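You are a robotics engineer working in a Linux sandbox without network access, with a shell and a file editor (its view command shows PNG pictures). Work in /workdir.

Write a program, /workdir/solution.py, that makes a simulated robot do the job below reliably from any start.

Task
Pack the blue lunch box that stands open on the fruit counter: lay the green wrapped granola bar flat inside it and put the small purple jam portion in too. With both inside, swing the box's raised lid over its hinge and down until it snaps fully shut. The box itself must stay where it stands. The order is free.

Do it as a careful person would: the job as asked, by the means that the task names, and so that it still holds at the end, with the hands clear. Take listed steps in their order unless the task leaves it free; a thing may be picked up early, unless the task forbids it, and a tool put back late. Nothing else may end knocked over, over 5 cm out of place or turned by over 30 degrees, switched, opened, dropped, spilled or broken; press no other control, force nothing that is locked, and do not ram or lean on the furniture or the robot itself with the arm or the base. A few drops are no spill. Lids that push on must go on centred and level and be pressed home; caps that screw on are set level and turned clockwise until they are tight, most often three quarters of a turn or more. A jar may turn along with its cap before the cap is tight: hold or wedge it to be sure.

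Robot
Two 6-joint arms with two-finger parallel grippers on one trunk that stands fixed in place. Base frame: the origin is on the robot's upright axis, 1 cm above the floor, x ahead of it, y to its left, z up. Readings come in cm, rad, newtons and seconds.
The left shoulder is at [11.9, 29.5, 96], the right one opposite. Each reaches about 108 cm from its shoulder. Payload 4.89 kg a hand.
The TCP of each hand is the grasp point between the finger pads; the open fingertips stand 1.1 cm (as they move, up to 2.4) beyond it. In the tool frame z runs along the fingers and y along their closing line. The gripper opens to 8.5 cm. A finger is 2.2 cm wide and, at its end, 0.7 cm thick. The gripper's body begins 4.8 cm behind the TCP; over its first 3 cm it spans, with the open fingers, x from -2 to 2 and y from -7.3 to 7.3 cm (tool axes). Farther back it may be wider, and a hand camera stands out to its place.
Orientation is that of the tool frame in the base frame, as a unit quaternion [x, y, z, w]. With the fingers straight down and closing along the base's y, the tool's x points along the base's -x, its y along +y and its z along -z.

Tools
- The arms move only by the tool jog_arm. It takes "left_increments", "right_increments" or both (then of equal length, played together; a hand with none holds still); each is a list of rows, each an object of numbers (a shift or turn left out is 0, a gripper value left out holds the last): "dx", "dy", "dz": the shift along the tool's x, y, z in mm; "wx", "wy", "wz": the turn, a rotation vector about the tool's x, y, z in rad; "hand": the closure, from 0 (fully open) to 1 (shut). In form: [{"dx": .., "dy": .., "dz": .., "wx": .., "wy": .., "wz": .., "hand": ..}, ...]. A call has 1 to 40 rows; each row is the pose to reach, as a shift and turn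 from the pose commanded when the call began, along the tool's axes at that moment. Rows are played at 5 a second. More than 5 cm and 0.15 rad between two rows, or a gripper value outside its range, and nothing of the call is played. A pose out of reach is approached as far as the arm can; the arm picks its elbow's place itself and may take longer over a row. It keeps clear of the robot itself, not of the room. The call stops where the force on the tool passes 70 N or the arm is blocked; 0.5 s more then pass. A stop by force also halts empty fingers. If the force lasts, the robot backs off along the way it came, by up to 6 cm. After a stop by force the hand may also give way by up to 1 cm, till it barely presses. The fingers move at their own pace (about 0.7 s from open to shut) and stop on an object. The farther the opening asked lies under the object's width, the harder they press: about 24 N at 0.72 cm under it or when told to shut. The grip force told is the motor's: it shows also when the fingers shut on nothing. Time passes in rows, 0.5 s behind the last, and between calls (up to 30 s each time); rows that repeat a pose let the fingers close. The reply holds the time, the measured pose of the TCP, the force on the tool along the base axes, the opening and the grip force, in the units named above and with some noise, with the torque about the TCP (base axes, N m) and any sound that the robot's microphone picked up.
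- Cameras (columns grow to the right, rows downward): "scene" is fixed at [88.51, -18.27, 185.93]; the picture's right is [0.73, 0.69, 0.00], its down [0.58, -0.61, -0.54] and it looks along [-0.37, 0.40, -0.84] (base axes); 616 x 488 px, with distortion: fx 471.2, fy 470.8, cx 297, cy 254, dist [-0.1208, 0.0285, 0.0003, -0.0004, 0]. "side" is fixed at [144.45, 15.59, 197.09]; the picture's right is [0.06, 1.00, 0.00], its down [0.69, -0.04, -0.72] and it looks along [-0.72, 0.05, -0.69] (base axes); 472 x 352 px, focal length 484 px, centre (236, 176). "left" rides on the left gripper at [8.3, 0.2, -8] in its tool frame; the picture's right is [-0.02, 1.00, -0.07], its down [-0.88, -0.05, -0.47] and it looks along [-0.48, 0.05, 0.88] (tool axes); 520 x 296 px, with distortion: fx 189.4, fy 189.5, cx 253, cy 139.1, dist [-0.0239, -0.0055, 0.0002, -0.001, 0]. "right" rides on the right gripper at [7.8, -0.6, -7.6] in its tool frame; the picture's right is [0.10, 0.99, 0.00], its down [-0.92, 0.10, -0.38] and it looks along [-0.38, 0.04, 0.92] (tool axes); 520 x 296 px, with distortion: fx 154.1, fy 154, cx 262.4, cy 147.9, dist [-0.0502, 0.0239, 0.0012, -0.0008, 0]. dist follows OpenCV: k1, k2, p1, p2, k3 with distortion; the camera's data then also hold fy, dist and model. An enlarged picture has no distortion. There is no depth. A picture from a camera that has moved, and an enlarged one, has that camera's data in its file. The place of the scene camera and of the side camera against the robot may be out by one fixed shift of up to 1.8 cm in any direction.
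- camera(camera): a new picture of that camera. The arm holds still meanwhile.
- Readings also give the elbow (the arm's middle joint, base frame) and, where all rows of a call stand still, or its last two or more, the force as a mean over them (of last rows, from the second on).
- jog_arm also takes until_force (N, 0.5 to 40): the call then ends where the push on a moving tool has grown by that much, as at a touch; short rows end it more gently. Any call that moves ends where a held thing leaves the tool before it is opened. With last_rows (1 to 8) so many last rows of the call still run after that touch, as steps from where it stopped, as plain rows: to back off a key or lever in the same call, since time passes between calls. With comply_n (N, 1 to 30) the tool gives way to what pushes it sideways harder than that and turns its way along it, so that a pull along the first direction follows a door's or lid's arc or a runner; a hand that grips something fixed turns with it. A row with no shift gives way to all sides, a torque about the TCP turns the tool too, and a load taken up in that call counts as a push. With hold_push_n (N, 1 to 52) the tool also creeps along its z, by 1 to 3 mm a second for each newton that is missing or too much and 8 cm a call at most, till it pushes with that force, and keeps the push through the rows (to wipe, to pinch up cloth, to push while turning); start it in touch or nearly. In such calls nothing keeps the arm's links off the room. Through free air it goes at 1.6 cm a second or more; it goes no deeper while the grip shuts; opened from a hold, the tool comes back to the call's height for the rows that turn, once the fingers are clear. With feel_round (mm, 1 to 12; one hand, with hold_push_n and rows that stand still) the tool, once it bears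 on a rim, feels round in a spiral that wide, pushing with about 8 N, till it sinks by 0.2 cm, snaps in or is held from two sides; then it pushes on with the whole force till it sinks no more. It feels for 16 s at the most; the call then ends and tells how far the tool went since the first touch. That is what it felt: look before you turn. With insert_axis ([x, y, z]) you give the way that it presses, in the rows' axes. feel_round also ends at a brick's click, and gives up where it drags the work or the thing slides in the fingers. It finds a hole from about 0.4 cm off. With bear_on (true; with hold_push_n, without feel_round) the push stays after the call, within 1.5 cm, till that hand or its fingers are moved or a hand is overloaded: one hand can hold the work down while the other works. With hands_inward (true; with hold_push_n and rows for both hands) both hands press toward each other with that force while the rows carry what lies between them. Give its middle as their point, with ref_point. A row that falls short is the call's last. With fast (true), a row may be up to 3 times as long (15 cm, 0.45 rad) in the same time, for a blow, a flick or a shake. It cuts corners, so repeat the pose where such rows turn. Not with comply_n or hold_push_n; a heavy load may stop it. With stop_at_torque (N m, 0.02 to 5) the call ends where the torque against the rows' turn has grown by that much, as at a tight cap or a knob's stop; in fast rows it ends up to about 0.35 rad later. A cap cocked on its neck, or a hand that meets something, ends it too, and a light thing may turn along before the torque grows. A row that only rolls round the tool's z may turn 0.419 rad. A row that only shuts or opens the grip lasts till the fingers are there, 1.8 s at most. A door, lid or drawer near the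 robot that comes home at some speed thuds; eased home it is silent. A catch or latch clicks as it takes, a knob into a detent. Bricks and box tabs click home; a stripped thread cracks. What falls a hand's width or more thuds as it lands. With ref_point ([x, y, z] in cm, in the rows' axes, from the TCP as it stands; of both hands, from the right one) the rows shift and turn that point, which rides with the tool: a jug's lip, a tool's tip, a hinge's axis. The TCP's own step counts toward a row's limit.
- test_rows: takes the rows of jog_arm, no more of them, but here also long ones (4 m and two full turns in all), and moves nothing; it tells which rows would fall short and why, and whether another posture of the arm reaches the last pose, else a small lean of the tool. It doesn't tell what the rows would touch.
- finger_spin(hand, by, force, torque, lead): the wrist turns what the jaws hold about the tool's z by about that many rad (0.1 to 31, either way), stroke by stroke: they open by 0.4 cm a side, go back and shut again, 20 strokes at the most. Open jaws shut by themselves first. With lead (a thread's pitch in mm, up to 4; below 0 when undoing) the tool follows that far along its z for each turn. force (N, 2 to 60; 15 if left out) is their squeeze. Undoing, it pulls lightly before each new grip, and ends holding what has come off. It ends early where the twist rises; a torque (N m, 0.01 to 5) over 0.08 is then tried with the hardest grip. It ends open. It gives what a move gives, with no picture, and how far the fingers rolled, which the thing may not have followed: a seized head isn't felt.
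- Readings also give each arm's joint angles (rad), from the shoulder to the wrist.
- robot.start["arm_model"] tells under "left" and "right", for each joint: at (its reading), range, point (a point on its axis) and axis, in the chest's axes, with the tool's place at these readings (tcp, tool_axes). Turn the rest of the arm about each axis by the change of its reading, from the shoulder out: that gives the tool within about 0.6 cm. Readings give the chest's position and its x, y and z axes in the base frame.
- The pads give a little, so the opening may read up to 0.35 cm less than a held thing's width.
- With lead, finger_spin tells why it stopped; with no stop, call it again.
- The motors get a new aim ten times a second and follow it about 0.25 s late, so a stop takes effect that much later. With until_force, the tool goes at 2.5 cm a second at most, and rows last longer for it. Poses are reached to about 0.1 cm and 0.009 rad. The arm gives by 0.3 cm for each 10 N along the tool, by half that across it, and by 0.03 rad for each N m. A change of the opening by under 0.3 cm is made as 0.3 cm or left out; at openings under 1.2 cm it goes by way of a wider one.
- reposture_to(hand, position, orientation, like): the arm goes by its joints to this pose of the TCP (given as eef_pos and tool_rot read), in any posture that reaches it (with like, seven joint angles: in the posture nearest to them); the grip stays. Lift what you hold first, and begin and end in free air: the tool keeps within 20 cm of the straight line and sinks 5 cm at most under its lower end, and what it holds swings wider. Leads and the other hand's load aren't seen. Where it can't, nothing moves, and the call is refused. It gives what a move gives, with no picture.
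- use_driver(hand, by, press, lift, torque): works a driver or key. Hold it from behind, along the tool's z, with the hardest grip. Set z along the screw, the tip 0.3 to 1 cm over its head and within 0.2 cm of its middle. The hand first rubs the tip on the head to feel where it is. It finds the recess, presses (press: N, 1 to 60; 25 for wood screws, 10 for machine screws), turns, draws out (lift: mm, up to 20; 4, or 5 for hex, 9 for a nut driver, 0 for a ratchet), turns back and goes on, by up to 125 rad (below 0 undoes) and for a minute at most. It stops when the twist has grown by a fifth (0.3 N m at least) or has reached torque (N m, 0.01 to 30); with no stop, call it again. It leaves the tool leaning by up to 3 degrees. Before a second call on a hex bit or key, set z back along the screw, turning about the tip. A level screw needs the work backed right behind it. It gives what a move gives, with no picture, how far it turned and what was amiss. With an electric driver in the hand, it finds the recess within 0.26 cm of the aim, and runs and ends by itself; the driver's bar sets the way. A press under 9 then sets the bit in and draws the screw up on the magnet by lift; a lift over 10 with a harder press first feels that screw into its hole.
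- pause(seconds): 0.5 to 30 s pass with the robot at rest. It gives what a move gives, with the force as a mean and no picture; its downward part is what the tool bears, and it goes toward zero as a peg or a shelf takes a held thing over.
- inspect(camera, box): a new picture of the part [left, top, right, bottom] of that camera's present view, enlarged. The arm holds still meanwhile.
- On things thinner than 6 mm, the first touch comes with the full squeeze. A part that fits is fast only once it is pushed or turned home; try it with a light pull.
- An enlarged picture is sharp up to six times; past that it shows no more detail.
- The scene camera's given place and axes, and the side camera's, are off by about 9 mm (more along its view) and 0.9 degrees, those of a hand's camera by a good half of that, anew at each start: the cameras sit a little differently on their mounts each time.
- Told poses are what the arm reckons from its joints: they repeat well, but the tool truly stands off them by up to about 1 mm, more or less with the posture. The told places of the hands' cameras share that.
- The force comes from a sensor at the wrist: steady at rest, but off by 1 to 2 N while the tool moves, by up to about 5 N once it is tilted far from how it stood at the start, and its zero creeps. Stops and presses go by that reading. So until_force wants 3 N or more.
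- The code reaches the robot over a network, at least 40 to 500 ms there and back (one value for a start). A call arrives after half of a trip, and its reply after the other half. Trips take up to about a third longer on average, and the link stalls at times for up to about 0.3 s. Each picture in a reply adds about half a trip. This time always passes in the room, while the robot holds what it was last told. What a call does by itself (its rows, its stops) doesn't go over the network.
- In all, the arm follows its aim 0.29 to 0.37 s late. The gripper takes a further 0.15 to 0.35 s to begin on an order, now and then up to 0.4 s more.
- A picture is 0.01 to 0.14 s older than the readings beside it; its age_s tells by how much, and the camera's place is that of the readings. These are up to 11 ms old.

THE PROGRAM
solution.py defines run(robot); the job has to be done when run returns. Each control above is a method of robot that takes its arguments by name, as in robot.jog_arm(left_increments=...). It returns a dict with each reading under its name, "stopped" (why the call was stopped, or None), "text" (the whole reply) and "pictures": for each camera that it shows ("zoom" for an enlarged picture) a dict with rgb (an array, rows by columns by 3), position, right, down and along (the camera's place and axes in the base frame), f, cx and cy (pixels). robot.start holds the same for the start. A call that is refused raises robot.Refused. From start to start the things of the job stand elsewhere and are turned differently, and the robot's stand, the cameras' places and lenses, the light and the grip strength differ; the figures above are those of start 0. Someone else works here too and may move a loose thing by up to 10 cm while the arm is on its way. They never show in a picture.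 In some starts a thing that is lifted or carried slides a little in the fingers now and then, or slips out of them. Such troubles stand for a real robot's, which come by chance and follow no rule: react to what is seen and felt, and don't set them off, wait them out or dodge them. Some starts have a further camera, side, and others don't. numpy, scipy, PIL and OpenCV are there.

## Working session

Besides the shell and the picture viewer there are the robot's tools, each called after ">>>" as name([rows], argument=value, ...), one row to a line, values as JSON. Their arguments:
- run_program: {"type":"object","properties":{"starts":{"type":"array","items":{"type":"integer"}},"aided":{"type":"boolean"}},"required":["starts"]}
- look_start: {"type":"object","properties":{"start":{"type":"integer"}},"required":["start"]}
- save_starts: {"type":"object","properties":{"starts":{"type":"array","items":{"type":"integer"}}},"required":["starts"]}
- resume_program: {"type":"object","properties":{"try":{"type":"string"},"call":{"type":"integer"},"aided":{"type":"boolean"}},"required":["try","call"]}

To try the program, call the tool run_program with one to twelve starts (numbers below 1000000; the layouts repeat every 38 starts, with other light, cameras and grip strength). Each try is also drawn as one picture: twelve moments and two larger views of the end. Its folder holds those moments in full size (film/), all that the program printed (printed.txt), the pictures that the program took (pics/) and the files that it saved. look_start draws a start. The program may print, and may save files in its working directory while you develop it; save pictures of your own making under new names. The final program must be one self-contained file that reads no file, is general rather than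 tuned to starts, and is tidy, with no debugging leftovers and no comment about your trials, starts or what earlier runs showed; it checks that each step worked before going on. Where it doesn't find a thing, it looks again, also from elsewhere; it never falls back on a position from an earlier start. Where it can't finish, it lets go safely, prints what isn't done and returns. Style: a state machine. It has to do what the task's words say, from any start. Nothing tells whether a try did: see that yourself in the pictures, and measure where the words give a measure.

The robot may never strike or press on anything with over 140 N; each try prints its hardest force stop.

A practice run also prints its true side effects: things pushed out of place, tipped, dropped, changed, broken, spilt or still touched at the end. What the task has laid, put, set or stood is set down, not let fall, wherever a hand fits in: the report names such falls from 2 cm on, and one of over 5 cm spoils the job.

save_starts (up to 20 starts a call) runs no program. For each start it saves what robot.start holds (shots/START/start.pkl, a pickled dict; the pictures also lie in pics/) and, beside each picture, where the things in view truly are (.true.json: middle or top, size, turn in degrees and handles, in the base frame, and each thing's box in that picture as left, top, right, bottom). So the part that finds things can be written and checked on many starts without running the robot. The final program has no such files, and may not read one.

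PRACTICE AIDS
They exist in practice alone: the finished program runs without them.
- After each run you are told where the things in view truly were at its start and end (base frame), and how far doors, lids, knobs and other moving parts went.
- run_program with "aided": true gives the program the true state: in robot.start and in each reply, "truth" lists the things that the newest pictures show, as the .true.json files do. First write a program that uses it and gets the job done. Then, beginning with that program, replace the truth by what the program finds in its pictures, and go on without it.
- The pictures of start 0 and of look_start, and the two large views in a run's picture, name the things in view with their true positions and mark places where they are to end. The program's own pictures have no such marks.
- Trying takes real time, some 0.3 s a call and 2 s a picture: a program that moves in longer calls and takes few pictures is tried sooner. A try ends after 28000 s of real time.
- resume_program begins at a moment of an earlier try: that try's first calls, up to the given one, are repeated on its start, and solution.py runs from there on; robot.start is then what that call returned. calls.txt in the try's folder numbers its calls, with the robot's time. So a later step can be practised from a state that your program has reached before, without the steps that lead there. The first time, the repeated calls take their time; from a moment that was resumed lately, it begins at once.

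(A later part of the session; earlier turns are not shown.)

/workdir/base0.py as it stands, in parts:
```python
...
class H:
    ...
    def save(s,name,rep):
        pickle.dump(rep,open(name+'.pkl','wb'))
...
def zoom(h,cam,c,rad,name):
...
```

>>> run_program(starts=[304,305,306,309,310,311,312,313,314,315,331,339])

```text
start 304: the program ran to its end; ended at 266 s after 110 calls; force stops 0; side effects: none; picture: runs/024_start304/film.png
truly, at the start (base frame, cm): granola bar middle [73.3, -6.9, 93.3], turned -51.0 degrees; lunch box top [65.3, 45.0, 92.9], turned 17.0 degrees; jam portion middle [70.3, 25.6, 93.4], turned -27.0 degrees; lunch box lid middle [62.0, 55.6, 103.5], turned to 105.0 degrees (shut 0.0, open 105.0); lunch box middle [65.3, 45.0, 94.7], turned 17.0 degrees
truly, at the end (base frame, cm): granola bar middle [63.2, 43.9, 93.7], turned -1.0 degrees; lunch box top [65.3, 45.0, 92.9], turned 17.0 degrees; jam portion middle [67.8, 48.7, 93.8], turned 70.0 degrees; lunch box lid middle [65.4, 44.7, 99.2], turned to -0.0 degrees (shut 0.0, open 105.0); lunch box middle [65.3, 45.0, 94.7], turned 17.0 degrees
truly, parts that move: lunch box lid turns from 0 (shut) to 105 (open) degrees: 105 at the start, -0 to 105 on the way, -0 at the end; spoon lever slides from 0 (shut) to 18 (open) mm: -0 at the start, -0 to -0 on the way, -0 at the end; cutlery drawer slides from 0 (shut) to 360 (open) mm: 0 at the start, 0 to 0 on the way, 0 at the end; bowl drawer slides from 0 (shut) to 360 (open) mm: 0 at the start, 0 to 0 on the way, 0 at the end; fruit drawer slides from 0 (shut) to 360 (open) mm: 0 at the start, 0 to 0 on the way, 0 at the end
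The granola bar slipped from the fingers.
Done: the bar and the jam are in the box, and its lid is snapped shut.

start 305: the program ran to its end; ended at 227 s after 90 calls; force stops 0; side effects: none; picture: runs/024_start305/film.png
truly, at the start (base frame, cm): granola bar middle [77.6, 4.6, 95.0], turned -173.0 degrees; lunch box top [68.9, 41.7, 94.6], turned 150.0 degrees; jam portion middle [71.7, 19.4, 95.0], turned -15.0 degrees; lunch box lid middle [63.1, 31.7, 105.6], turned to 105.0 degrees (shut 0.0, open 105.0)
truly, at the end (base frame, cm): granola bar middle [71.1, 41.1, 95.4], turned 132.0 degrees; lunch box top [68.9, 41.7, 94.6], turned 150.0 degrees; jam portion middle [64.7, 40.5, 95.4], turned 88.0 degrees; lunch box lid middle [69.1, 42.0, 101.2], turned to -0.0 degrees (shut 0.0, open 105.0); lunch box middle [68.9, 41.7, 96.4], turned 150.0 degrees
truly, parts that move: lunch box lid turns from 0 (shut) to 105 (open) degrees: 105 at the start, -0 to 105 on the way, -0 at the end; spoon lever slides from 0 (shut) to 18 (open) mm: -0 at the start, -0 to -0 on the way, -0 at the end; bowl drawer slides from 0 (shut) to 360 (open) mm: 0 at the start, 0 to 0 on the way, 0 at the end; fruit drawer slides from 0 (shut) to 360 (open) mm: 0 at the start, 0 to 0 on the way, 0 at the end
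Done: the bar and the jam are in the box, and its lid is snapped shut.

start 306: the program ran to its end; ended at 279 s after 101 calls; force stops 0; side effects: none; picture: runs/024_start306/film.png
truly, at the start (base frame, cm): granola bar middle [84.0, -25.1, 95.2], turned -86.0 degrees; lunch box top [69.7, 27.9, 94.7], turned 105.0 degrees; jam portion middle [74.3, -9.6, 95.2], turned 34.0 degrees; lunch box lid middle [58.9, 25.1, 105.3], turned to 105.0 degrees (shut 0.0, open 105.0)
truly, at the end (base frame, cm): granola bar middle [71.0, 26.4, 95.6], turned 87.0 degrees; lunch box top [69.7, 27.9, 94.7], turned 105.0 degrees; jam portion middle [66.3, 29.8, 95.6], turned -97.0 degrees; lunch box lid middle [70.0, 28.0, 101.0], turned to -0.0 degrees (shut 0.0, open 105.0)
truly, parts that move: lunch box lid turns from 0 (shut) to 105 (open) degrees: 105 at the start, -0 to 105 on the way, -0 at the end; spoon lever slides from 0 (shut) to 18 (open) mm: -0 at the start, -0 to -0 on the way, -0 at the end; fork lever slides from 0 (shut) to 18 (open) mm: -0 at the start, -0 to -0 on the way, -0 at the end; cutlery drawer slides from 0 (shut) to 360 (open) mm: 0 at the start, 0 to 0 on the way, 0 at the end; bowl drawer slides from 0 (shut) to 360 (open) mm: 0 at the start, 0 to 0 on the way, 0 at the end; fruit drawer slides from 0 (shut) to 360 (open) mm: 0 at the start, 0 to 0 on the way, 0 at the end
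Trying again: the right hand met something on its way down.
Done: the bar and the jam are in the box, and its lid is snapped shut.

start 309: the program ran to its end; ended at 235 s after 91 calls; force stops 0; side effects: none; picture: runs/024_start309/film.png
truly, at the start (base frame, cm): granola bar middle [68.1, -12.2, 95.0], turned 17.0 degrees; lunch box top [75.2, 25.0, 94.7], turned -63.0 degrees; jam portion middle [74.3, 6.7, 95.1], turned 160.0 degrees; lunch box lid middle [85.2, 30.0, 105.3], turned to 105.0 degrees (shut 0.0, open 105.0)
truly, at the end (base frame, cm): granola bar middle [75.5, 22.9, 95.4], turned -45.0 degrees; lunch box top [75.2, 25.0, 94.7], turned -63.0 degrees; jam portion middle [76.2, 29.5, 95.5], turned -173.0 degrees; lunch box lid middle [75.0, 24.9, 101.0], turned to -0.0 degrees (shut 0.0, open 105.0)
truly, parts that move: lunch box lid turns from 0 (shut) to 105 (open) degrees: 105 at the start, -0 to 105 on the way, -0 at the end; spoon lever slides from 0 (shut) to 18 (open) mm: -0 at the start, -0 to -0 on the way, -0 at the end; cutlery drawer slides from 0 (shut) to 360 (open) mm: 0 at the start, 0 to 0 on the way, 0 at the end; fork lever slides from 0 (shut) to 18 (open) mm: -0 at the start, -0 to -0 on the way, -0 at the end; bowl drawer slides from 0 (shut) to 360 (open) mm: 0 at the start, 0 to 0 on the way, 0 at the end
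Done: the bar and the jam are in the box, and its lid is snapped shut.

start 310: the program ran to its end; ended at 240 s after 94 calls; force stops 0; side effects: none; picture: runs/024_start310/film.png
truly, at the start (base frame, cm): granola bar middle [72.6, -12.7, 95.3], turned 98.0 degrees; lunch box top [76.0, 22.9, 94.8], turned -9.0 degrees; jam portion middle [87.4, 7.4, 95.2], turned 149.0 degrees; lunch box lid middle [77.7, 33.2, 104.7], turned to 105.0 degrees (shut 0.0, open 105.0)
truly, at the end (base frame, cm): granola bar middle [74.1, 22.1, 95.6], turned 153.0 degrees; lunch box top [76.1, 22.9, 94.8], turned -9.0 degrees; jam portion middle [79.6, 24.9, 95.6], turned -153.0 degrees; lunch box lid middle [76.0, 22.7, 100.7], turned to -0.0 degrees (shut 0.0, open 105.0)
truly, parts that move: lunch box lid turns from 0 (shut) to 105 (open) degrees: 105 at the start, -0 to 105 on the way, -0 at the end; cutlery drawer slides from 0 (shut) to 360 (open) mm: 0 at the start, 0 to 0 on the way, 0 at the end; spoon lever slides from 0 (shut) to 18 (open) mm: -0 at the start, -0 to -0 on the way, -0 at the end; bowl drawer slides from 0 (shut) to 360 (open) mm: 0 at the start, 0 to 0 on the way, 0 at the end; fruit drawer slides from 0 (shut) to 360 (open) mm: 0 at the start, 0 to 0 on the way, 0 at the end
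Done: the bar and the jam are in the box, and its lid is snapped shut.

start 311: the program ran to its end; ended at 276 s after 107 calls; force stops 0; side effects: none; picture: runs/024_start311/film.png
truly, at the start (base frame, cm): granola bar middle [74.7, -36.8, 93.7], turned -128.0 degrees; lunch box top [76.5, 32.1, 93.3], turned -94.0 degrees; jam portion middle [85.0, -6.3, 93.7], turned -89.0 degrees; lunch box lid middle [87.9, 31.3, 104.1], turned to 105.0 degrees (shut 0.0, open 105.0)
truly, at the end (base frame, cm): granola bar middle [77.0, 30.0, 94.1], turned 68.0 degrees; lunch box top [76.5, 32.1, 93.3], turned -94.0 degrees; jam portion middle [73.9, 35.9, 94.2], turned -60.0 degrees; lunch box lid middle [76.3, 32.2, 99.8], turned to -0.0 degrees (shut 0.0, open 105.0)
truly, parts that move: lunch box lid turns from 0 (shut) to 105 (open) degrees: 105 at the start, -0 to 105 on the way, -0 at the end; spoon lever slides from 0 (shut) to 18 (open) mm: -0 at the start, -0 to -0 on the way, -0 at the end; fork lever slides from 0 (shut) to 18 (open) mm: -0 at the start, -0 to -0 on the way, -0 at the end; cutlery drawer slides from 0 (shut) to 360 (open) mm: 0 at the start, 0 to 0 on the way, 0 at the end; bowl drawer slides from 0 (shut) to 360 (open) mm: 0 at the start, 0 to 0 on the way, 0 at the end; fruit drawer slides from 0 (shut) to 360 (open) mm: 0 at the start, 0 to 0 on the way, 0 at the end
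Done: the bar and the jam are in the box, and its lid is snapped shut.

start 312: the program ran to its end; ended at 271 s after 111 calls; force stops 0; side effects: none; picture: runs/024_start312/film.png
truly, at the start (base frame, cm): granola bar middle [70.3, -12.3, 94.4], turned -34.0 degrees; lunch box top [76.1, 12.9, 94.0], turned 38.0 degrees; jam portion middle [57.5, -24.5, 94.4], turned -97.0 degrees; lunch box lid middle [69.7, 21.1, 103.9], turned to 105.0 degrees (shut 0.0, open 105.0)
truly, at the end (base frame, cm): granola bar middle [75.4, 11.1, 94.8], turned 20.0 degrees; lunch box top [76.1, 12.9, 94.0], turned 38.0 degrees; jam portion middle [77.5, 17.1, 94.8], turned -39.0 degrees; lunch box lid middle [76.3, 12.7, 99.8], turned to -0.0 degrees (shut 0.0, open 105.0)
truly, parts that move: lunch box lid turns from 0 (shut) to 105 (open) degrees: 105 at the start, -0 to 105 on the way, -0 at the end; bowl drawer slides from 0 (shut) to 360 (open) mm: 0 at the start, 0 to 0 on the way, 0 at the end; spoon lever slides from 0 (shut) to 18 (open) mm: -0 at the start, -0 to -0 on the way, -0 at the end; cutlery drawer slides from 0 (shut) to 360 (open) mm: 0 at the start, 0 to 0 on the way, 0 at the end; fork lever slides from 0 (shut) to 18 (open) mm: -0 at the start, -0 to -0 on the way, -0 at the end; fruit drawer slides from 0 (shut) to 360 (open) mm: 0 at the start, 0 to 0 on the way, 0 at the end
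Trying again: the left hand met something on its way down.
The jam portion slipped from the fingers.
Done: the bar and the jam are in the box, and its lid is snapped shut.

start 313: the program ran to its end; ended at 231 s after 91 calls; force stops 0; side effects: none; picture: runs/024_start313/film.png
truly, at the start (base frame, cm): granola bar middle [69.3, -29.3, 94.9], turned -118.0 degrees; lunch box top [80.5, 19.9, 94.5], turned 44.0 degrees; jam portion middle [68.9, -1.1, 94.9], turned 107.0 degrees; lunch box lid middle [72.7, 28.1, 105.2], turned to 105.0 degrees (shut 0.0, open 105.0)
truly, at the end (base frame, cm): granola bar middle [78.8, 18.5, 95.3], turned 62.0 degrees; lunch box top [80.5, 19.9, 94.5], turned 44.0 degrees; jam portion middle [85.6, 20.6, 95.3], turned 106.0 degrees; lunch box lid middle [80.7, 19.7, 100.9], turned to -0.0 degrees (shut 0.0, open 105.0)
truly, parts that move: lunch box lid turns from 0 (shut) to 105 (open) degrees: 105 at the start, -0 to 105 on the way, -0 at the end; cutlery drawer slides from 0 (shut) to 360 (open) mm: 0 at the start, 0 to 0 on the way, 0 at the end; bowl drawer slides from 0 (shut) to 360 (open) mm: 0 at the start, 0 to 0 on the way, 0 at the end; fruit drawer slides from 0 (shut) to 360 (open) mm: 0 at the start, 0 to 0 on the way, 0 at the end
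Done: the bar and the jam are in the box, and its lid is snapped shut.

start 314: the program ran to its end; ended at 247 s after 109 calls; force stops 0; side effects: none; picture: runs/024_start314/film.png
truly, at the start (base frame, cm): granola bar middle [78.7, -20.7, 93.6], turned 46.0 degrees; lunch box top [69.6, 39.7, 93.1], turned 68.0 degrees; jam portion middle [74.3, 14.6, 93.5], turned -52.0 degrees; lunch box lid middle [59.0, 44.0, 103.9], turned to 105.0 degrees (shut 0.0, open 105.0); lunch box middle [69.6, 39.7, 94.9], turned 68.0 degrees
truly, at the end (base frame, cm): granola bar middle [70.1, 38.5, 94.0], turned 50.0 degrees; lunch box top [69.6, 39.7, 93.1], turned 68.0 degrees; jam portion middle [68.0, 44.2, 94.0], turned 107.0 degrees; lunch box lid middle [69.8, 39.5, 99.6], turned to -0.0 degrees (shut 0.0, open 105.0)
truly, parts that move: lunch box lid turns from 0 (shut) to 105 (open) degrees: 105 at the start, -0 to 105 on the way, -0 at the end; spoon lever slides from 0 (shut) to 18 (open) mm: -0 at the start, -0 to -0 on the way, -0 at the end; fork lever slides from 0 (shut) to 18 (open) mm: -0 at the start, -0 to -0 on the way, -0 at the end; cutlery drawer slides from 0 (shut) to 360 (open) mm: 0 at the start, 0 to 0 on the way, 0 at the end; bowl drawer slides from 0 (shut) to 360 (open) mm: 0 at the start, 0 to 0 on the way, 0 at the end; fruit drawer slides from 0 (shut) to 360 (open) mm: 0 at the start, 0 to 0 on the way, 0 at the end
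Done: the bar and the jam are in the box, and its lid is snapped shut.

start 315: the program ran to its end; ended at 294 s after 138 calls; force stops 0; side effects: none; picture: runs/024_start315/film.png
truly, at the start (base frame, cm): granola bar middle [77.6, -30.9, 94.8], turned -28.0 degrees; lunch box top [81.8, 23.2, 94.4], turned 68.0 degrees; jam portion middle [74.8, -0.8, 94.9], turned -3.0 degrees; lunch box lid middle [71.8, 27.2, 104.6], turned to 105.0 degrees (shut 0.0, open 105.0)
truly, at the end (base frame, cm): granola bar middle [82.0, 21.5, 95.2], turned 50.0 degrees; lunch box top [81.8, 23.2, 94.4], turned 68.0 degrees; jam portion middle [80.0, 26.9, 95.3], turned 138.0 degrees; lunch box lid middle [82.0, 23.2, 100.5], turned to -0.0 degrees (shut 0.0, open 105.0)
truly, parts that move: lunch box lid turns from 0 (shut) to 105 (open) degrees: 105 at the start, -0 to 105 on the way, -0 at the end; cutlery drawer slides from 0 (shut) to 360 (open) mm: 0 at the start, 0 to 0 on the way, 0 at the end; spoon lever slides from 0 (shut) to 18 (open) mm: -0 at the start, -0 to -0 on the way, -0 at the end; fork lever slides from 0 (shut) to 18 (open) mm: -0 at the start, -0 to -0 on the way, -0 at the end; bowl drawer slides from 0 (shut) to 360 (open) mm: 0 at the start, 0 to 0 on the way, 0 at the end; fruit drawer slides from 0 (shut) to 360 (open) mm: 0 at the start, 0 to 0 on the way, 0 at the end
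Done: the bar and the jam are in the box, and its lid is snapped shut.

start 331: the program ran to its end; ended at 231 s after 91 calls; force stops 0; side effects: none; picture: runs/024_start331/film.png
truly, at the start (base frame, cm): granola bar middle [64.9, -23.6, 94.8], turned 157.0 degrees; lunch box top [73.4, 9.4, 94.5], turned 168.0 degrees; jam portion middle [73.3, -18.7, 94.9], turned -16.0 degrees; lunch box lid middle [71.0, -1.4, 104.9], turned to 105.0 degrees (shut 0.0, open 105.0)
truly, at the end (base frame, cm): granola bar middle [71.4, 10.5, 95.2], turned -174.0 degrees; lunch box top [73.4, 9.4, 94.5], turned 168.0 degrees; jam portion middle [76.1, 5.8, 95.3], turned -42.0 degrees; lunch box lid middle [73.4, 9.7, 100.7], turned to -0.0 degrees (shut 0.0, open 105.0)
truly, parts that move: lunch box lid turns from 0 (shut) to 105 (open) degrees: 105 at the start, -0 to 105 on the way, -0 at the end; cutlery drawer slides from 0 (shut) to 360 (open) mm: 0 at the start, 0 to 0 on the way, 0 at the end; spoon lever slides from 0 (shut) to 18 (open) mm: -0 at the start, -0 to -0 on the way, -0 at the end; bowl drawer slides from 0 (shut) to 360 (open) mm: 0 at the start, 0 to 0 on the way, 0 at the end; fork lever slides from 0 (shut) to 18 (open) mm: -0 at the start, -0 to -0 on the way, -0 at the end; fruit drawer slides from 0 (shut) to 360 (open) mm: 0 at the start, 0 to 0 on the way, 0 at the end
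Done: the bar and the jam are in the box, and its lid is snapped shut.

start 339: the program ran to its end; ended at 273 s after 114 calls; force stops 0; side effects: none; picture: runs/024_start339/film.png
truly, at the start (base frame, cm): granola bar middle [70.6, -35.3, 94.1], turned -178.0 degrees; lunch box top [73.6, 20.6, 93.7], turned 173.0 degrees; jam portion middle [80.3, 1.3, 94.2], turned 79.0 degrees; lunch box lid middle [72.2, 9.1, 104.7], turned to 105.0 degrees (shut 0.0, open 105.0)
truly, at the end (base frame, cm): granola bar middle [72.5, 21.3, 94.5], turned -169.0 degrees; lunch box top [73.6, 20.6, 93.7], turned 173.0 degrees; jam portion middle [77.4, 17.2, 94.6], turned -63.0 degrees; lunch box lid middle [73.6, 20.9, 100.3], turned to -0.0 degrees (shut 0.0, open 105.0)
truly, parts that move: lunch box lid turns from 0 (shut) to 105 (open) degrees: 105 at the start, -0 to 105 on the way, -0 at the end; cutlery drawer slides from 0 (shut) to 360 (open) mm: 0 at the start, 0 to 0 on the way, 0 at the end; spoon lever slides from 0 (shut) to 18 (open) mm: -0 at the start, -0 to -0 on the way, -0 at the end; bowl drawer slides from 0 (shut) to 360 (open) mm: 0 at the start, 0 to 0 on the way, 0 at the end; fruit drawer slides from 0 (shut) to 360 (open) mm: 0 at the start, 0 to 0 on the way, 0 at the end
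Done: the bar and the jam are in the box, and its lid is snapped shut.
```

```bash
cd /workdir; cp solution.py final_v2.py; cat > sheet.py <<'E'
import glob,sys
from PIL import Image,ImageDraw
P=[]
for a in sys.argv[1:]:
    r,i,j=a.split(':'); fs=sorted(glob.glob(f'runs/{r}/pics/*zoom.png'))
    calls=[l.split()[0] for l in open(f'runs/{r}/calls.txt') if 'inspect' in l]
    P+=[(r[9:]+':'+c,f) for f,c in list(zip(fs,calls))[int(i):int(j)]]
w,h,n=240,136,6
W=Image.new('RGB',(w*n,h*-(-len(P)//n)))
for k,(t,f) in enumerate(P):
    im=Image.open(f).convert('RGB').resize((w,h)); ImageDraw.Draw(im).text((2,2),t,fill=(255,255,0)); W.paste(im,(w*(k%n),h*(k//n)))
W.save('v/a.png')
E
python3 sheet.py 024_start315:10:34 024_start306:10:22 024_start312:10:22
```

```text
(no output)
```

View /workdir/v/a.png

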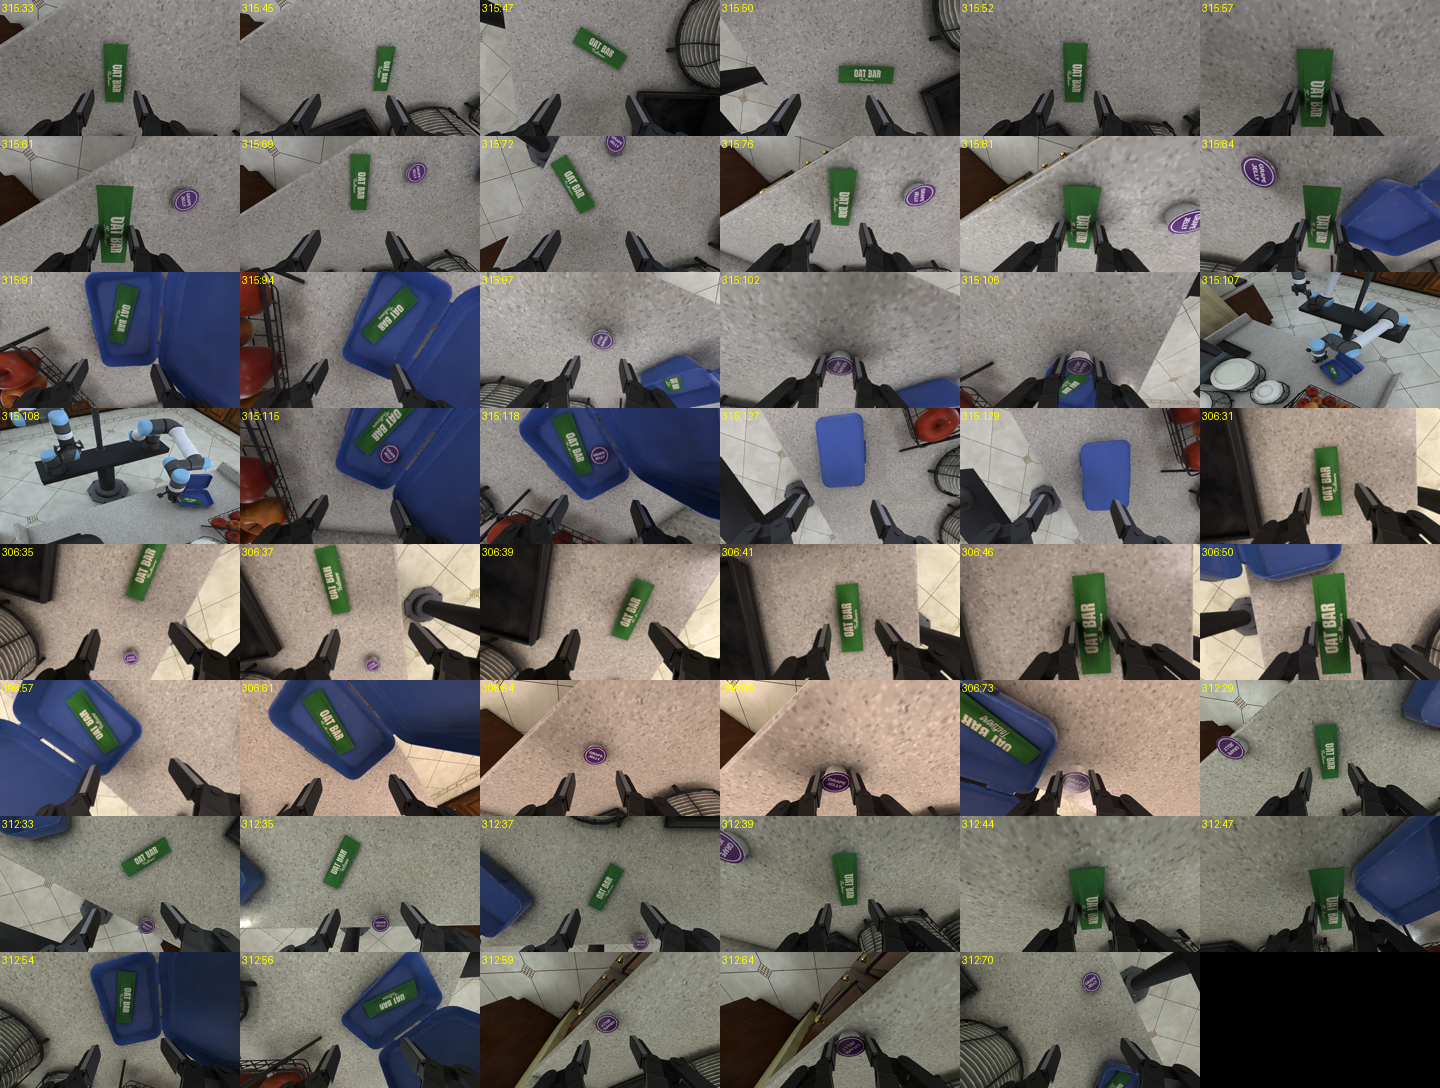

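>>> run_program(starts=[316,317,318,320,321,324,325,326,330,332,334,336])

```text
start 316: the program ran to its end; ended at 252 s after 94 calls; force stops 0; side effects: none; picture: runs/025_start316/film.png
truly, at the start (base frame, cm): granola bar middle [85.2, -42.3, 94.2], turned -110.0 degrees; lunch box top [78.3, 20.3, 93.9], turned 82.0 degrees; jam portion middle [66.9, -32.2, 94.3], turned 75.0 degrees; lunch box lid middle [66.8, 21.9, 104.9], turned to 105.0 degrees (shut 0.0, open 105.0)
truly, at the end (base frame, cm): granola bar middle [79.0, 19.2, 94.6], turned 64.0 degrees; lunch box top [78.3, 20.3, 93.9], turned 82.0 degrees; jam portion middle [75.8, 25.3, 94.7], turned -104.0 degrees; lunch box lid middle [78.5, 20.2, 100.4], turned to -0.0 degrees (shut 0.0, open 105.0)
truly, parts that move: lunch box lid turns from 0 (shut) to 105 (open) degrees: 105 at the start, -0 to 105 on the way, -0 at the end; fork lever slides from 0 (shut) to 18 (open) mm: -0 at the start, -0 to -0 on the way, -0 at the end; spoon lever slides from 0 (shut) to 18 (open) mm: -0 at the start, -0 to -0 on the way, -0 at the end; cutlery drawer slides from 0 (shut) to 360 (open) mm: 0 at the start, 0 to 0 on the way, 0 at the end; bowl drawer slides from 0 (shut) to 360 (open) mm: 0 at the start, 0 to 0 on the way, 0 at the end; fruit drawer slides from 0 (shut) to 360 (open) mm: 0 at the start, 0 to 0 on the way, 0 at the end
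Done: the bar and the jam are in the box, and its lid is snapped shut.

start 317: the program ran to its end; ended at 245 s after 107 calls; force stops 0; side effects: none; picture: runs/025_start317/film.png
truly, at the start (base frame, cm): granola bar middle [71.9, -11.4, 94.8], turned 171.0 degrees; lunch box top [79.5, 39.7, 94.4], turned 10.0 degrees; jam portion middle [73.3, 15.2, 94.9], turned -158.0 degrees; lunch box lid middle [77.6, 50.9, 105.1], turned to 105.0 degrees (shut 0.0, open 105.0)
truly, at the end (base frame, cm): granola bar middle [77.2, 38.7, 95.2], turned 171.0 degrees; lunch box top [79.5, 39.7, 94.4], turned 10.0 degrees; jam portion middle [82.6, 42.6, 95.3], turned -63.0 degrees; lunch box lid middle [79.6, 39.5, 100.8], turned to -0.0 degrees (shut 0.0, open 105.0)
truly, parts that move: lunch box lid turns from 0 (shut) to 105 (open) degrees: 105 at the start, -0 to 105 on the way, -0 at the end; cutlery drawer slides from 0 (shut) to 360 (open) mm: 0 at the start, 0 to 0 on the way, 0 at the end; bowl drawer slides from 0 (shut) to 360 (open) mm: 0 at the start, 0 to 0 on the way, 0 at the end; spoon lever slides from 0 (shut) to 18 (open) mm: -0 at the start, -0 to -0 on the way, -0 at the end; fruit drawer slides from 0 (shut) to 360 (open) mm: 0 at the start, 0 to 0 on the way, 0 at the end
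The granola bar slipped from the fingers.
Done: the bar and the jam are in the box, and its lid is snapped shut.

start 318: the program ran to its end; ended at 232 s after 95 calls; force stops 0; side effects: none; picture: runs/025_start318/film.png
truly, at the start (base frame, cm): granola bar middle [77.3, -27.9, 94.9], turned 39.0 degrees; lunch box top [80.4, 16.1, 94.4], turned -12.0 degrees; jam portion middle [65.9, -16.8, 95.0], turned -140.0 degrees; lunch box lid middle [82.5, 26.3, 104.3], turned to 105.0 degrees (shut 0.0, open 105.0)
truly, at the end (base frame, cm): granola bar middle [81.4, 14.9, 95.3], turned -174.0 degrees; lunch box top [80.4, 16.1, 94.4], turned -12.0 degrees; jam portion middle [76.5, 19.4, 95.3], turned -18.0 degrees; lunch box lid middle [80.3, 15.8, 100.3], turned to -0.0 degrees (shut 0.0, open 105.0)
truly, parts that move: lunch box lid turns from 0 (shut) to 105 (open) degrees: 105 at the start, -0 to 105 on the way, -0 at the end; spoon lever slides from 0 (shut) to 18 (open) mm: -0 at the start, -0 to -0 on the way, -0 at the end; cutlery drawer slides from 0 (shut) to 360 (open) mm: 0 at the start, 0 to 0 on the way, 0 at the end; fork lever slides from 0 (shut) to 18 (open) mm: -0 at the start, -0 to -0 on the way, -0 at the end; bowl drawer slides from 0 (shut) to 360 (open) mm: 0 at the start, 0 to 0 on the way, 0 at the end; fruit drawer slides from 0 (shut) to 360 (open) mm: 0 at the start, 0 to 0 on the way, 0 at the end
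Done: the bar and the jam are in the box, and its lid is snapped shut.

start 320: the program ran to its end; ended at 293 s after 112 calls; force stops 0; side effects: none; picture: runs/025_start320/film.png
truly, at the start (base frame, cm): granola bar middle [67.8, -24.2, 94.8], turned -158.0 degrees; lunch box top [76.2, 26.3, 94.4], turned 44.0 degrees; jam portion middle [82.7, -20.5, 94.9], turned -26.0 degrees; lunch box lid middle [67.8, 35.0, 105.9], turned to 105.0 degrees (shut 0.0, open 105.0)
truly, at the end (base frame, cm): granola bar middle [75.8, 25.3, 95.2], turned -153.0 degrees; lunch box top [76.2, 26.3, 94.4], turned 44.0 degrees; jam portion middle [77.2, 31.9, 95.3], turned 146.0 degrees; lunch box lid middle [76.4, 26.1, 101.2], turned to -0.0 degrees (shut 0.0, open 105.0)
truly, parts that move: lunch box lid turns from 0 (shut) to 105 (open) degrees: 105 at the start, -0 to 105 on the way, -0 at the end; cutlery drawer slides from 0 (shut) to 360 (open) mm: 0 at the start, 0 to 0 on the way, 0 at the end; spoon lever slides from 0 (shut) to 18 (open) mm: -0 at the start, -0 to -0 on the way, -0 at the end; bowl drawer slides from 0 (shut) to 360 (open) mm: 0 at the start, 0 to 0 on the way, 0 at the end; fruit drawer slides from 0 (shut) to 360 (open) mm: 0 at the start, 0 to 0 on the way, 0 at the end
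The granola bar slipped from the fingers.
Done: the bar and the jam are in the box, and its lid is snapped shut.

start 321: the program ran to its end; ended at 212 s after 90 calls; force stops 0; side effects: none; picture: runs/025_start321/film.png
truly, at the start (base frame, cm): granola bar middle [83.7, -14.3, 95.3], turned 7.0 degrees; lunch box top [72.4, 36.4, 94.8], turned -81.0 degrees; jam portion middle [61.9, 2.9, 95.4], turned 104.0 degrees; lunch box lid middle [83.6, 38.2, 105.6], turned to 105.0 degrees (shut 0.0, open 105.0)
truly, at the end (base frame, cm): granola bar middle [72.7, 33.8, 95.7], turned 87.0 degrees; lunch box top [72.4, 36.4, 94.8], turned -81.0 degrees; jam portion middle [71.3, 42.8, 95.8], turned 23.0 degrees; lunch box lid middle [72.2, 36.3, 101.2], turned to -0.0 degrees (shut 0.0, open 105.0)
truly, parts that move: lunch box lid turns from 0 (shut) to 105 (open) degrees: 105 at the start, -0 to 105 on the way, -0 at the end; spoon lever slides from 0 (shut) to 18 (open) mm: -0 at the start, -0 to -0 on the way, -0 at the end; fork lever slides from 0 (shut) to 18 (open) mm: -0 at the start, -0 to -0 on the way, -0 at the end; cutlery drawer slides from 0 (shut) to 360 (open) mm: 0 at the start, 0 to 0 on the way, 0 at the end; bowl drawer slides from 0 (shut) to 360 (open) mm: 0 at the start, 0 to 0 on the way, 0 at the end; fruit drawer slides from 0 (shut) to 360 (open) mm: 0 at the start, 0 to 0 on the way, 0 at the end
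Done: the bar and the jam are in the box, and its lid is snapped shut.

start 324: the program ran to its end; ended at 247 s after 100 calls; force stops 0; side effects: none; picture: runs/025_start324/film.png
truly, at the start (base frame, cm): granola bar middle [68.7, -10.9, 93.4], turned -156.0 degrees; lunch box top [73.7, 14.6, 93.0], turned 0.0 degrees; jam portion middle [66.7, -0.8, 93.5], turned -27.0 degrees; lunch box lid middle [73.8, 25.6, 103.3], turned to 105.0 degrees (shut 0.0, open 105.0)
truly, at the end (base frame, cm): granola bar middle [72.5, 13.8, 93.8], turned -18.0 degrees; lunch box top [73.7, 14.6, 93.0], turned 0.0 degrees; jam portion middle [76.4, 17.5, 93.9], turned 91.0 degrees; lunch box lid middle [73.7, 14.4, 99.1], turned to -0.0 degrees (shut 0.0, open 105.0)
truly, parts that move: lunch box lid turns from 0 (shut) to 105 (open) degrees: 105 at the start, -0 to 105 on the way, -0 at the end; bowl drawer slides from 0 (shut) to 360 (open) mm: 0 at the start, 0 to 0 on the way, 0 at the end; cutlery drawer slides from 0 (shut) to 360 (open) mm: 0 at the start, 0 to 0 on the way, 0 at the end; spoon lever slides from 0 (shut) to 18 (open) mm: -0 at the start, -0 to -0 on the way, -0 at the end; fruit drawer slides from 0 (shut) to 360 (open) mm: 0 at the start, 0 to 0 on the way, 0 at the end
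Done: the bar and the jam are in the box, and its lid is snapped shut.

start 325: the program ran to its end; ended at 255 s after 102 calls; force stops 0; side effects: none; picture: runs/025_start325/film.png
truly, at the start (base frame, cm): granola bar middle [74.2, -13.3, 94.0], turned 19.0 degrees; lunch box top [76.6, 12.7, 93.5], turned 61.0 degrees; jam portion middle [84.0, -3.8, 93.9], turned 169.0 degrees; lunch box lid middle [67.0, 18.0, 104.0], turned to 105.0 degrees (shut 0.0, open 105.0)
truly, at the end (base frame, cm): granola bar middle [76.7, 10.7, 94.4], turned -136.0 degrees; lunch box top [76.5, 12.7, 93.5], turned 61.0 degrees; jam portion middle [75.3, 16.4, 94.3], turned -9.0 degrees; lunch box lid middle [76.8, 12.6, 99.7], turned to -0.0 degrees (shut 0.0, open 105.0)
truly, parts that move: lunch box lid turns from 0 (shut) to 105 (open) degrees: 105 at the start, -0 to 105 on the way, -0 at the end; bowl drawer slides from 0 (shut) to 360 (open) mm: 0 at the start, 0 to 0 on the way, 0 at the end; cutlery drawer slides from 0 (shut) to 360 (open) mm: 0 at the start, 0 to 0 on the way, 0 at the end; spoon lever slides from 0 (shut) to 18 (open) mm: -0 at the start, -0 to -0 on the way, -0 at the end; fruit drawer slides from 0 (shut) to 360 (open) mm: 0 at the start, 0 to 0 on the way, 0 at the end
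Done: the bar and the jam are in the box, and its lid is snapped shut.

start 326: the program ran to its end; ended at 215 s after 90 calls; force stops 0; side effects: none; picture: runs/025_start326/film.png
truly, at the start (base frame, cm): granola bar middle [71.5, -35.1, 93.7], turned 120.0 degrees; lunch box top [71.2, 14.6, 93.2], turned 67.0 degrees; jam portion middle [80.8, -10.4, 93.7], turned -171.0 degrees; lunch box lid middle [61.4, 18.8, 103.3], turned to 105.0 degrees (shut 0.0, open 105.0); lunch box middle [71.2, 14.6, 94.9], turned 67.0 degrees
truly, at the end (base frame, cm): granola bar middle [72.0, 13.2, 94.0], turned -125.0 degrees; lunch box top [71.2, 14.6, 93.2], turned 67.0 degrees; jam portion middle [70.0, 18.7, 94.1], turned 1.0 degrees; lunch box lid middle [71.4, 14.5, 99.2], turned to -0.0 degrees (shut 0.0, open 105.0)
truly, parts that move: lunch box lid turns from 0 (shut) to 105 (open) degrees: 105 at the start, -0 to 105 on the way, -0 at the end; spoon lever slides from 0 (shut) to 18 (open) mm: -0 at the start, -0 to -0 on the way, -0 at the end; cutlery drawer slides from 0 (shut) to 360 (open) mm: 0 at the start, 0 to 0 on the way, 0 at the end; fork lever slides from 0 (shut) to 18 (open) mm: -0 at the start, -0 to -0 on the way, -0 at the end; bowl drawer slides from 0 (shut) to 360 (open) mm: 0 at the start, 0 to 0 on the way, 0 at the end; fruit drawer slides from 0 (shut) to 360 (open) mm: 0 at the start, 0 to 0 on the way, 0 at the end
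Done: the bar and the jam are in the box, and its lid is snapped shut.

start 330: the program ran to its end; ended at 230 s after 94 calls; force stops 0; side effects: none; picture: runs/025_start330/film.png
truly, at the start (base frame, cm): granola bar middle [72.5, -28.9, 94.8], turned 1.0 degrees; lunch box top [70.1, 18.5, 94.4], turned 46.0 degrees; jam portion middle [76.7, -0.9, 94.8], turned -167.0 degrees; lunch box lid middle [62.3, 26.0, 104.6], turned to 105.0 degrees (shut 0.0, open 105.0)
truly, at the end (base frame, cm): granola bar middle [69.4, 16.3, 95.2], turned 28.0 degrees; lunch box top [70.1, 18.5, 94.4], turned 46.0 degrees; jam portion middle [70.1, 22.1, 95.2], turned -16.0 degrees; lunch box lid middle [70.3, 18.3, 100.4], turned to -0.0 degrees (shut 0.0, open 105.0)
truly, parts that move: lunch box lid turns from 0 (shut) to 105 (open) degrees: 105 at the start, -0 to 105 on the way, -0 at the end; spoon lever slides from 0 (shut) to 18 (open) mm: -0 at the start, -0 to -0 on the way, -0 at the end; cutlery drawer slides from 0 (shut) to 360 (open) mm: 0 at the start, 0 to 0 on the way, 0 at the end; fork lever slides from 0 (shut) to 18 (open) mm: -0 at the start, -0 to -0 on the way, -0 at the end; bowl drawer slides from 0 (shut) to 360 (open) mm: 0 at the start, 0 to 0 on the way, 0 at the end; fruit drawer slides from 0 (shut) to 360 (open) mm: 0 at the start, 0 to 0 on the way, 0 at the end
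Trying again: the right hand met something on its way down.
Done: the bar and the jam are in the box, and its lid is snapped shut.

start 332: the program ran to its end; ended at 218 s after 91 calls; force stops 0; side effects: none; picture: runs/025_start332/film.png
truly, at the start (base frame, cm): granola bar middle [77.3, -26.3, 95.1], turned 129.0 degrees; lunch box top [66.9, 12.8, 94.7], turned -19.0 degrees; jam portion middle [81.9, -9.6, 95.1], turned -69.0 degrees; lunch box lid middle [70.7, 23.8, 105.7], turned to 105.0 degrees (shut 0.0, open 105.0); lunch box middle [66.9, 12.8, 96.6], turned -19.0 degrees
truly, at the end (base frame, cm): granola bar middle [69.2, 11.9, 95.6], turned 178.0 degrees; lunch box top [66.9, 12.8, 94.7], turned -19.0 degrees; jam portion middle [65.1, 17.1, 95.5], turned -10.0 degrees; lunch box lid middle [66.8, 12.6, 101.3], turned to -0.0 degrees (shut 0.0, open 105.0)
truly, parts that move: lunch box lid turns from 0 (shut) to 105 (open) degrees: 105 at the start, -0 to 105 on the way, -0 at the end; spoon lever slides from 0 (shut) to 18 (open) mm: -0 at the start, -0 to -0 on the way, -0 at the end; fork lever slides from 0 (shut) to 18 (open) mm: -0 at the start, -0 to -0 on the way, -0 at the end; cutlery drawer slides from 0 (shut) to 360 (open) mm: 0 at the start, 0 to 0 on the way, 0 at the end; bowl drawer slides from 0 (shut) to 360 (open) mm: 0 at the start, 0 to 0 on the way, 0 at the end
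Done: the bar and the jam are in the box, and its lid is snapped shut.

start 334: the program ran to its end; ended at 302 s after 116 calls; force stops 0; side effects: none; picture: runs/025_start334/film.png
truly, at the start (base frame, cm): granola bar middle [97.4, 5.2, 94.7], turned -51.0 degrees; lunch box top [77.2, 17.0, 94.3], turned 66.0 degrees; jam portion middle [88.9, -20.2, 94.7], turned -97.0 degrees; lunch box lid middle [67.3, 21.4, 104.5], turned to 105.0 degrees (shut 0.0, open 105.0)
truly, at the end (base frame, cm): granola bar middle [76.2, 15.0, 95.0], turned -132.0 degrees; lunch box top [77.2, 17.0, 94.3], turned 66.0 degrees; jam portion middle [76.2, 21.9, 95.1], turned 88.0 degrees; lunch box lid middle [77.4, 16.9, 100.3], turned to -0.0 degrees (shut 0.0, open 105.0)
truly, parts that move: lunch box lid turns from 0 (shut) to 105 (open) degrees: 105 at the start, -0 to 105 on the way, -0 at the end; bowl drawer slides from 0 (shut) to 360 (open) mm: 0 at the start, 0 to 0 on the way, 0 at the end; fruit drawer slides from 0 (shut) to 360 (open) mm: 0 at the start, 0 to 0 on the way, 0 at the end
Done: the bar and the jam are in the box, and its lid is snapped shut.

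start 336: the program ran to its end; ended at 267 s after 120 calls; force stops 0; side effects: none; picture: runs/025_start336/film.png
truly, at the start (base frame, cm): granola bar middle [81.5, 4.4, 94.1], turned -104.0 degrees; lunch box top [67.2, 40.2, 93.6], turned 63.0 degrees; jam portion middle [67.5, -12.6, 94.1], turned -163.0 degrees; lunch box lid middle [57.5, 45.2, 103.9], turned to 105.0 degrees (shut 0.0, open 105.0); lunch box middle [67.2, 40.2, 95.3], turned 63.0 degrees
truly, at the end (base frame, cm): granola bar middle [67.2, 39.0, 94.5], turned -135.0 degrees; lunch box top [67.2, 40.2, 93.6], turned 63.0 degrees; jam portion middle [66.2, 44.5, 94.5], turned 160.0 degrees; lunch box lid middle [67.4, 40.1, 99.8], turned to -0.0 degrees (shut 0.0, open 105.0); lunch box middle [67.2, 40.2, 95.3], turned 63.0 degrees
truly, parts that move: lunch box lid turns from 0 (shut) to 105 (open) degrees: 105 at the start, -0 to 105 on the way, -0 at the end; spoon lever slides from 0 (shut) to 18 (open) mm: -0 at the start, -0 to -0 on the way, -0 at the end; bowl drawer slides from 0 (shut) to 360 (open) mm: 0 at the start, 0 to 0 on the way, 0 at the end; fruit drawer slides from 0 (shut) to 360 (open) mm: 0 at the start, 0 to 0 on the way, 0 at the end; cutlery drawer slides from 0 (shut) to 360 (open) mm: 0 at the start, 0 to 0 on the way, 0 at the end; fork lever slides from 0 (shut) to 18 (open) mm: -0 at the start, -0 to -0 on the way, -0 at the end
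Trying again: the left hand met something on its way down.
The jam portion slipped from the fingers.
Done: the bar and the jam are in the box, and its lid is snapped shut.
```

```bash
cd /workdir; cmp solution.py final_v2.py && cmp solution.py runs/025_start336/solution.py && echo same; grep -c -E "pickle|truth|open\(" solution.py; python3 sheet.py $(for s in 316 317 318 320 321 324 325 326 330 332 334 336; do echo 025_start$s:-3:-1; done)
```

```text
same
0
```

View /workdir/v/a.png

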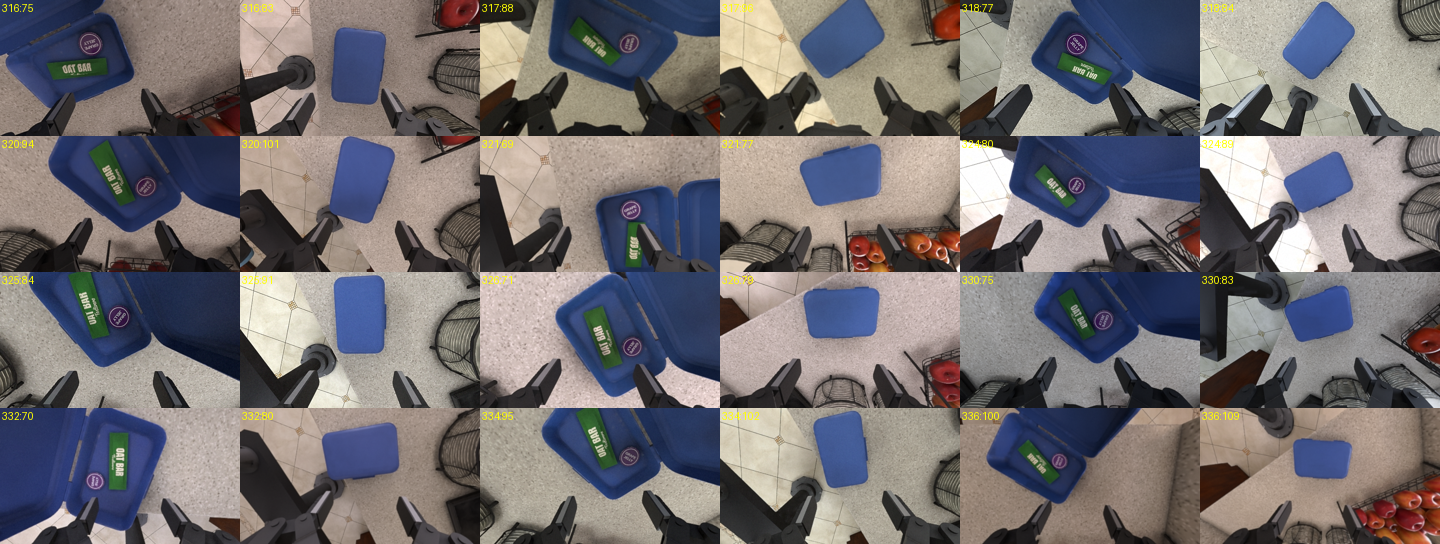

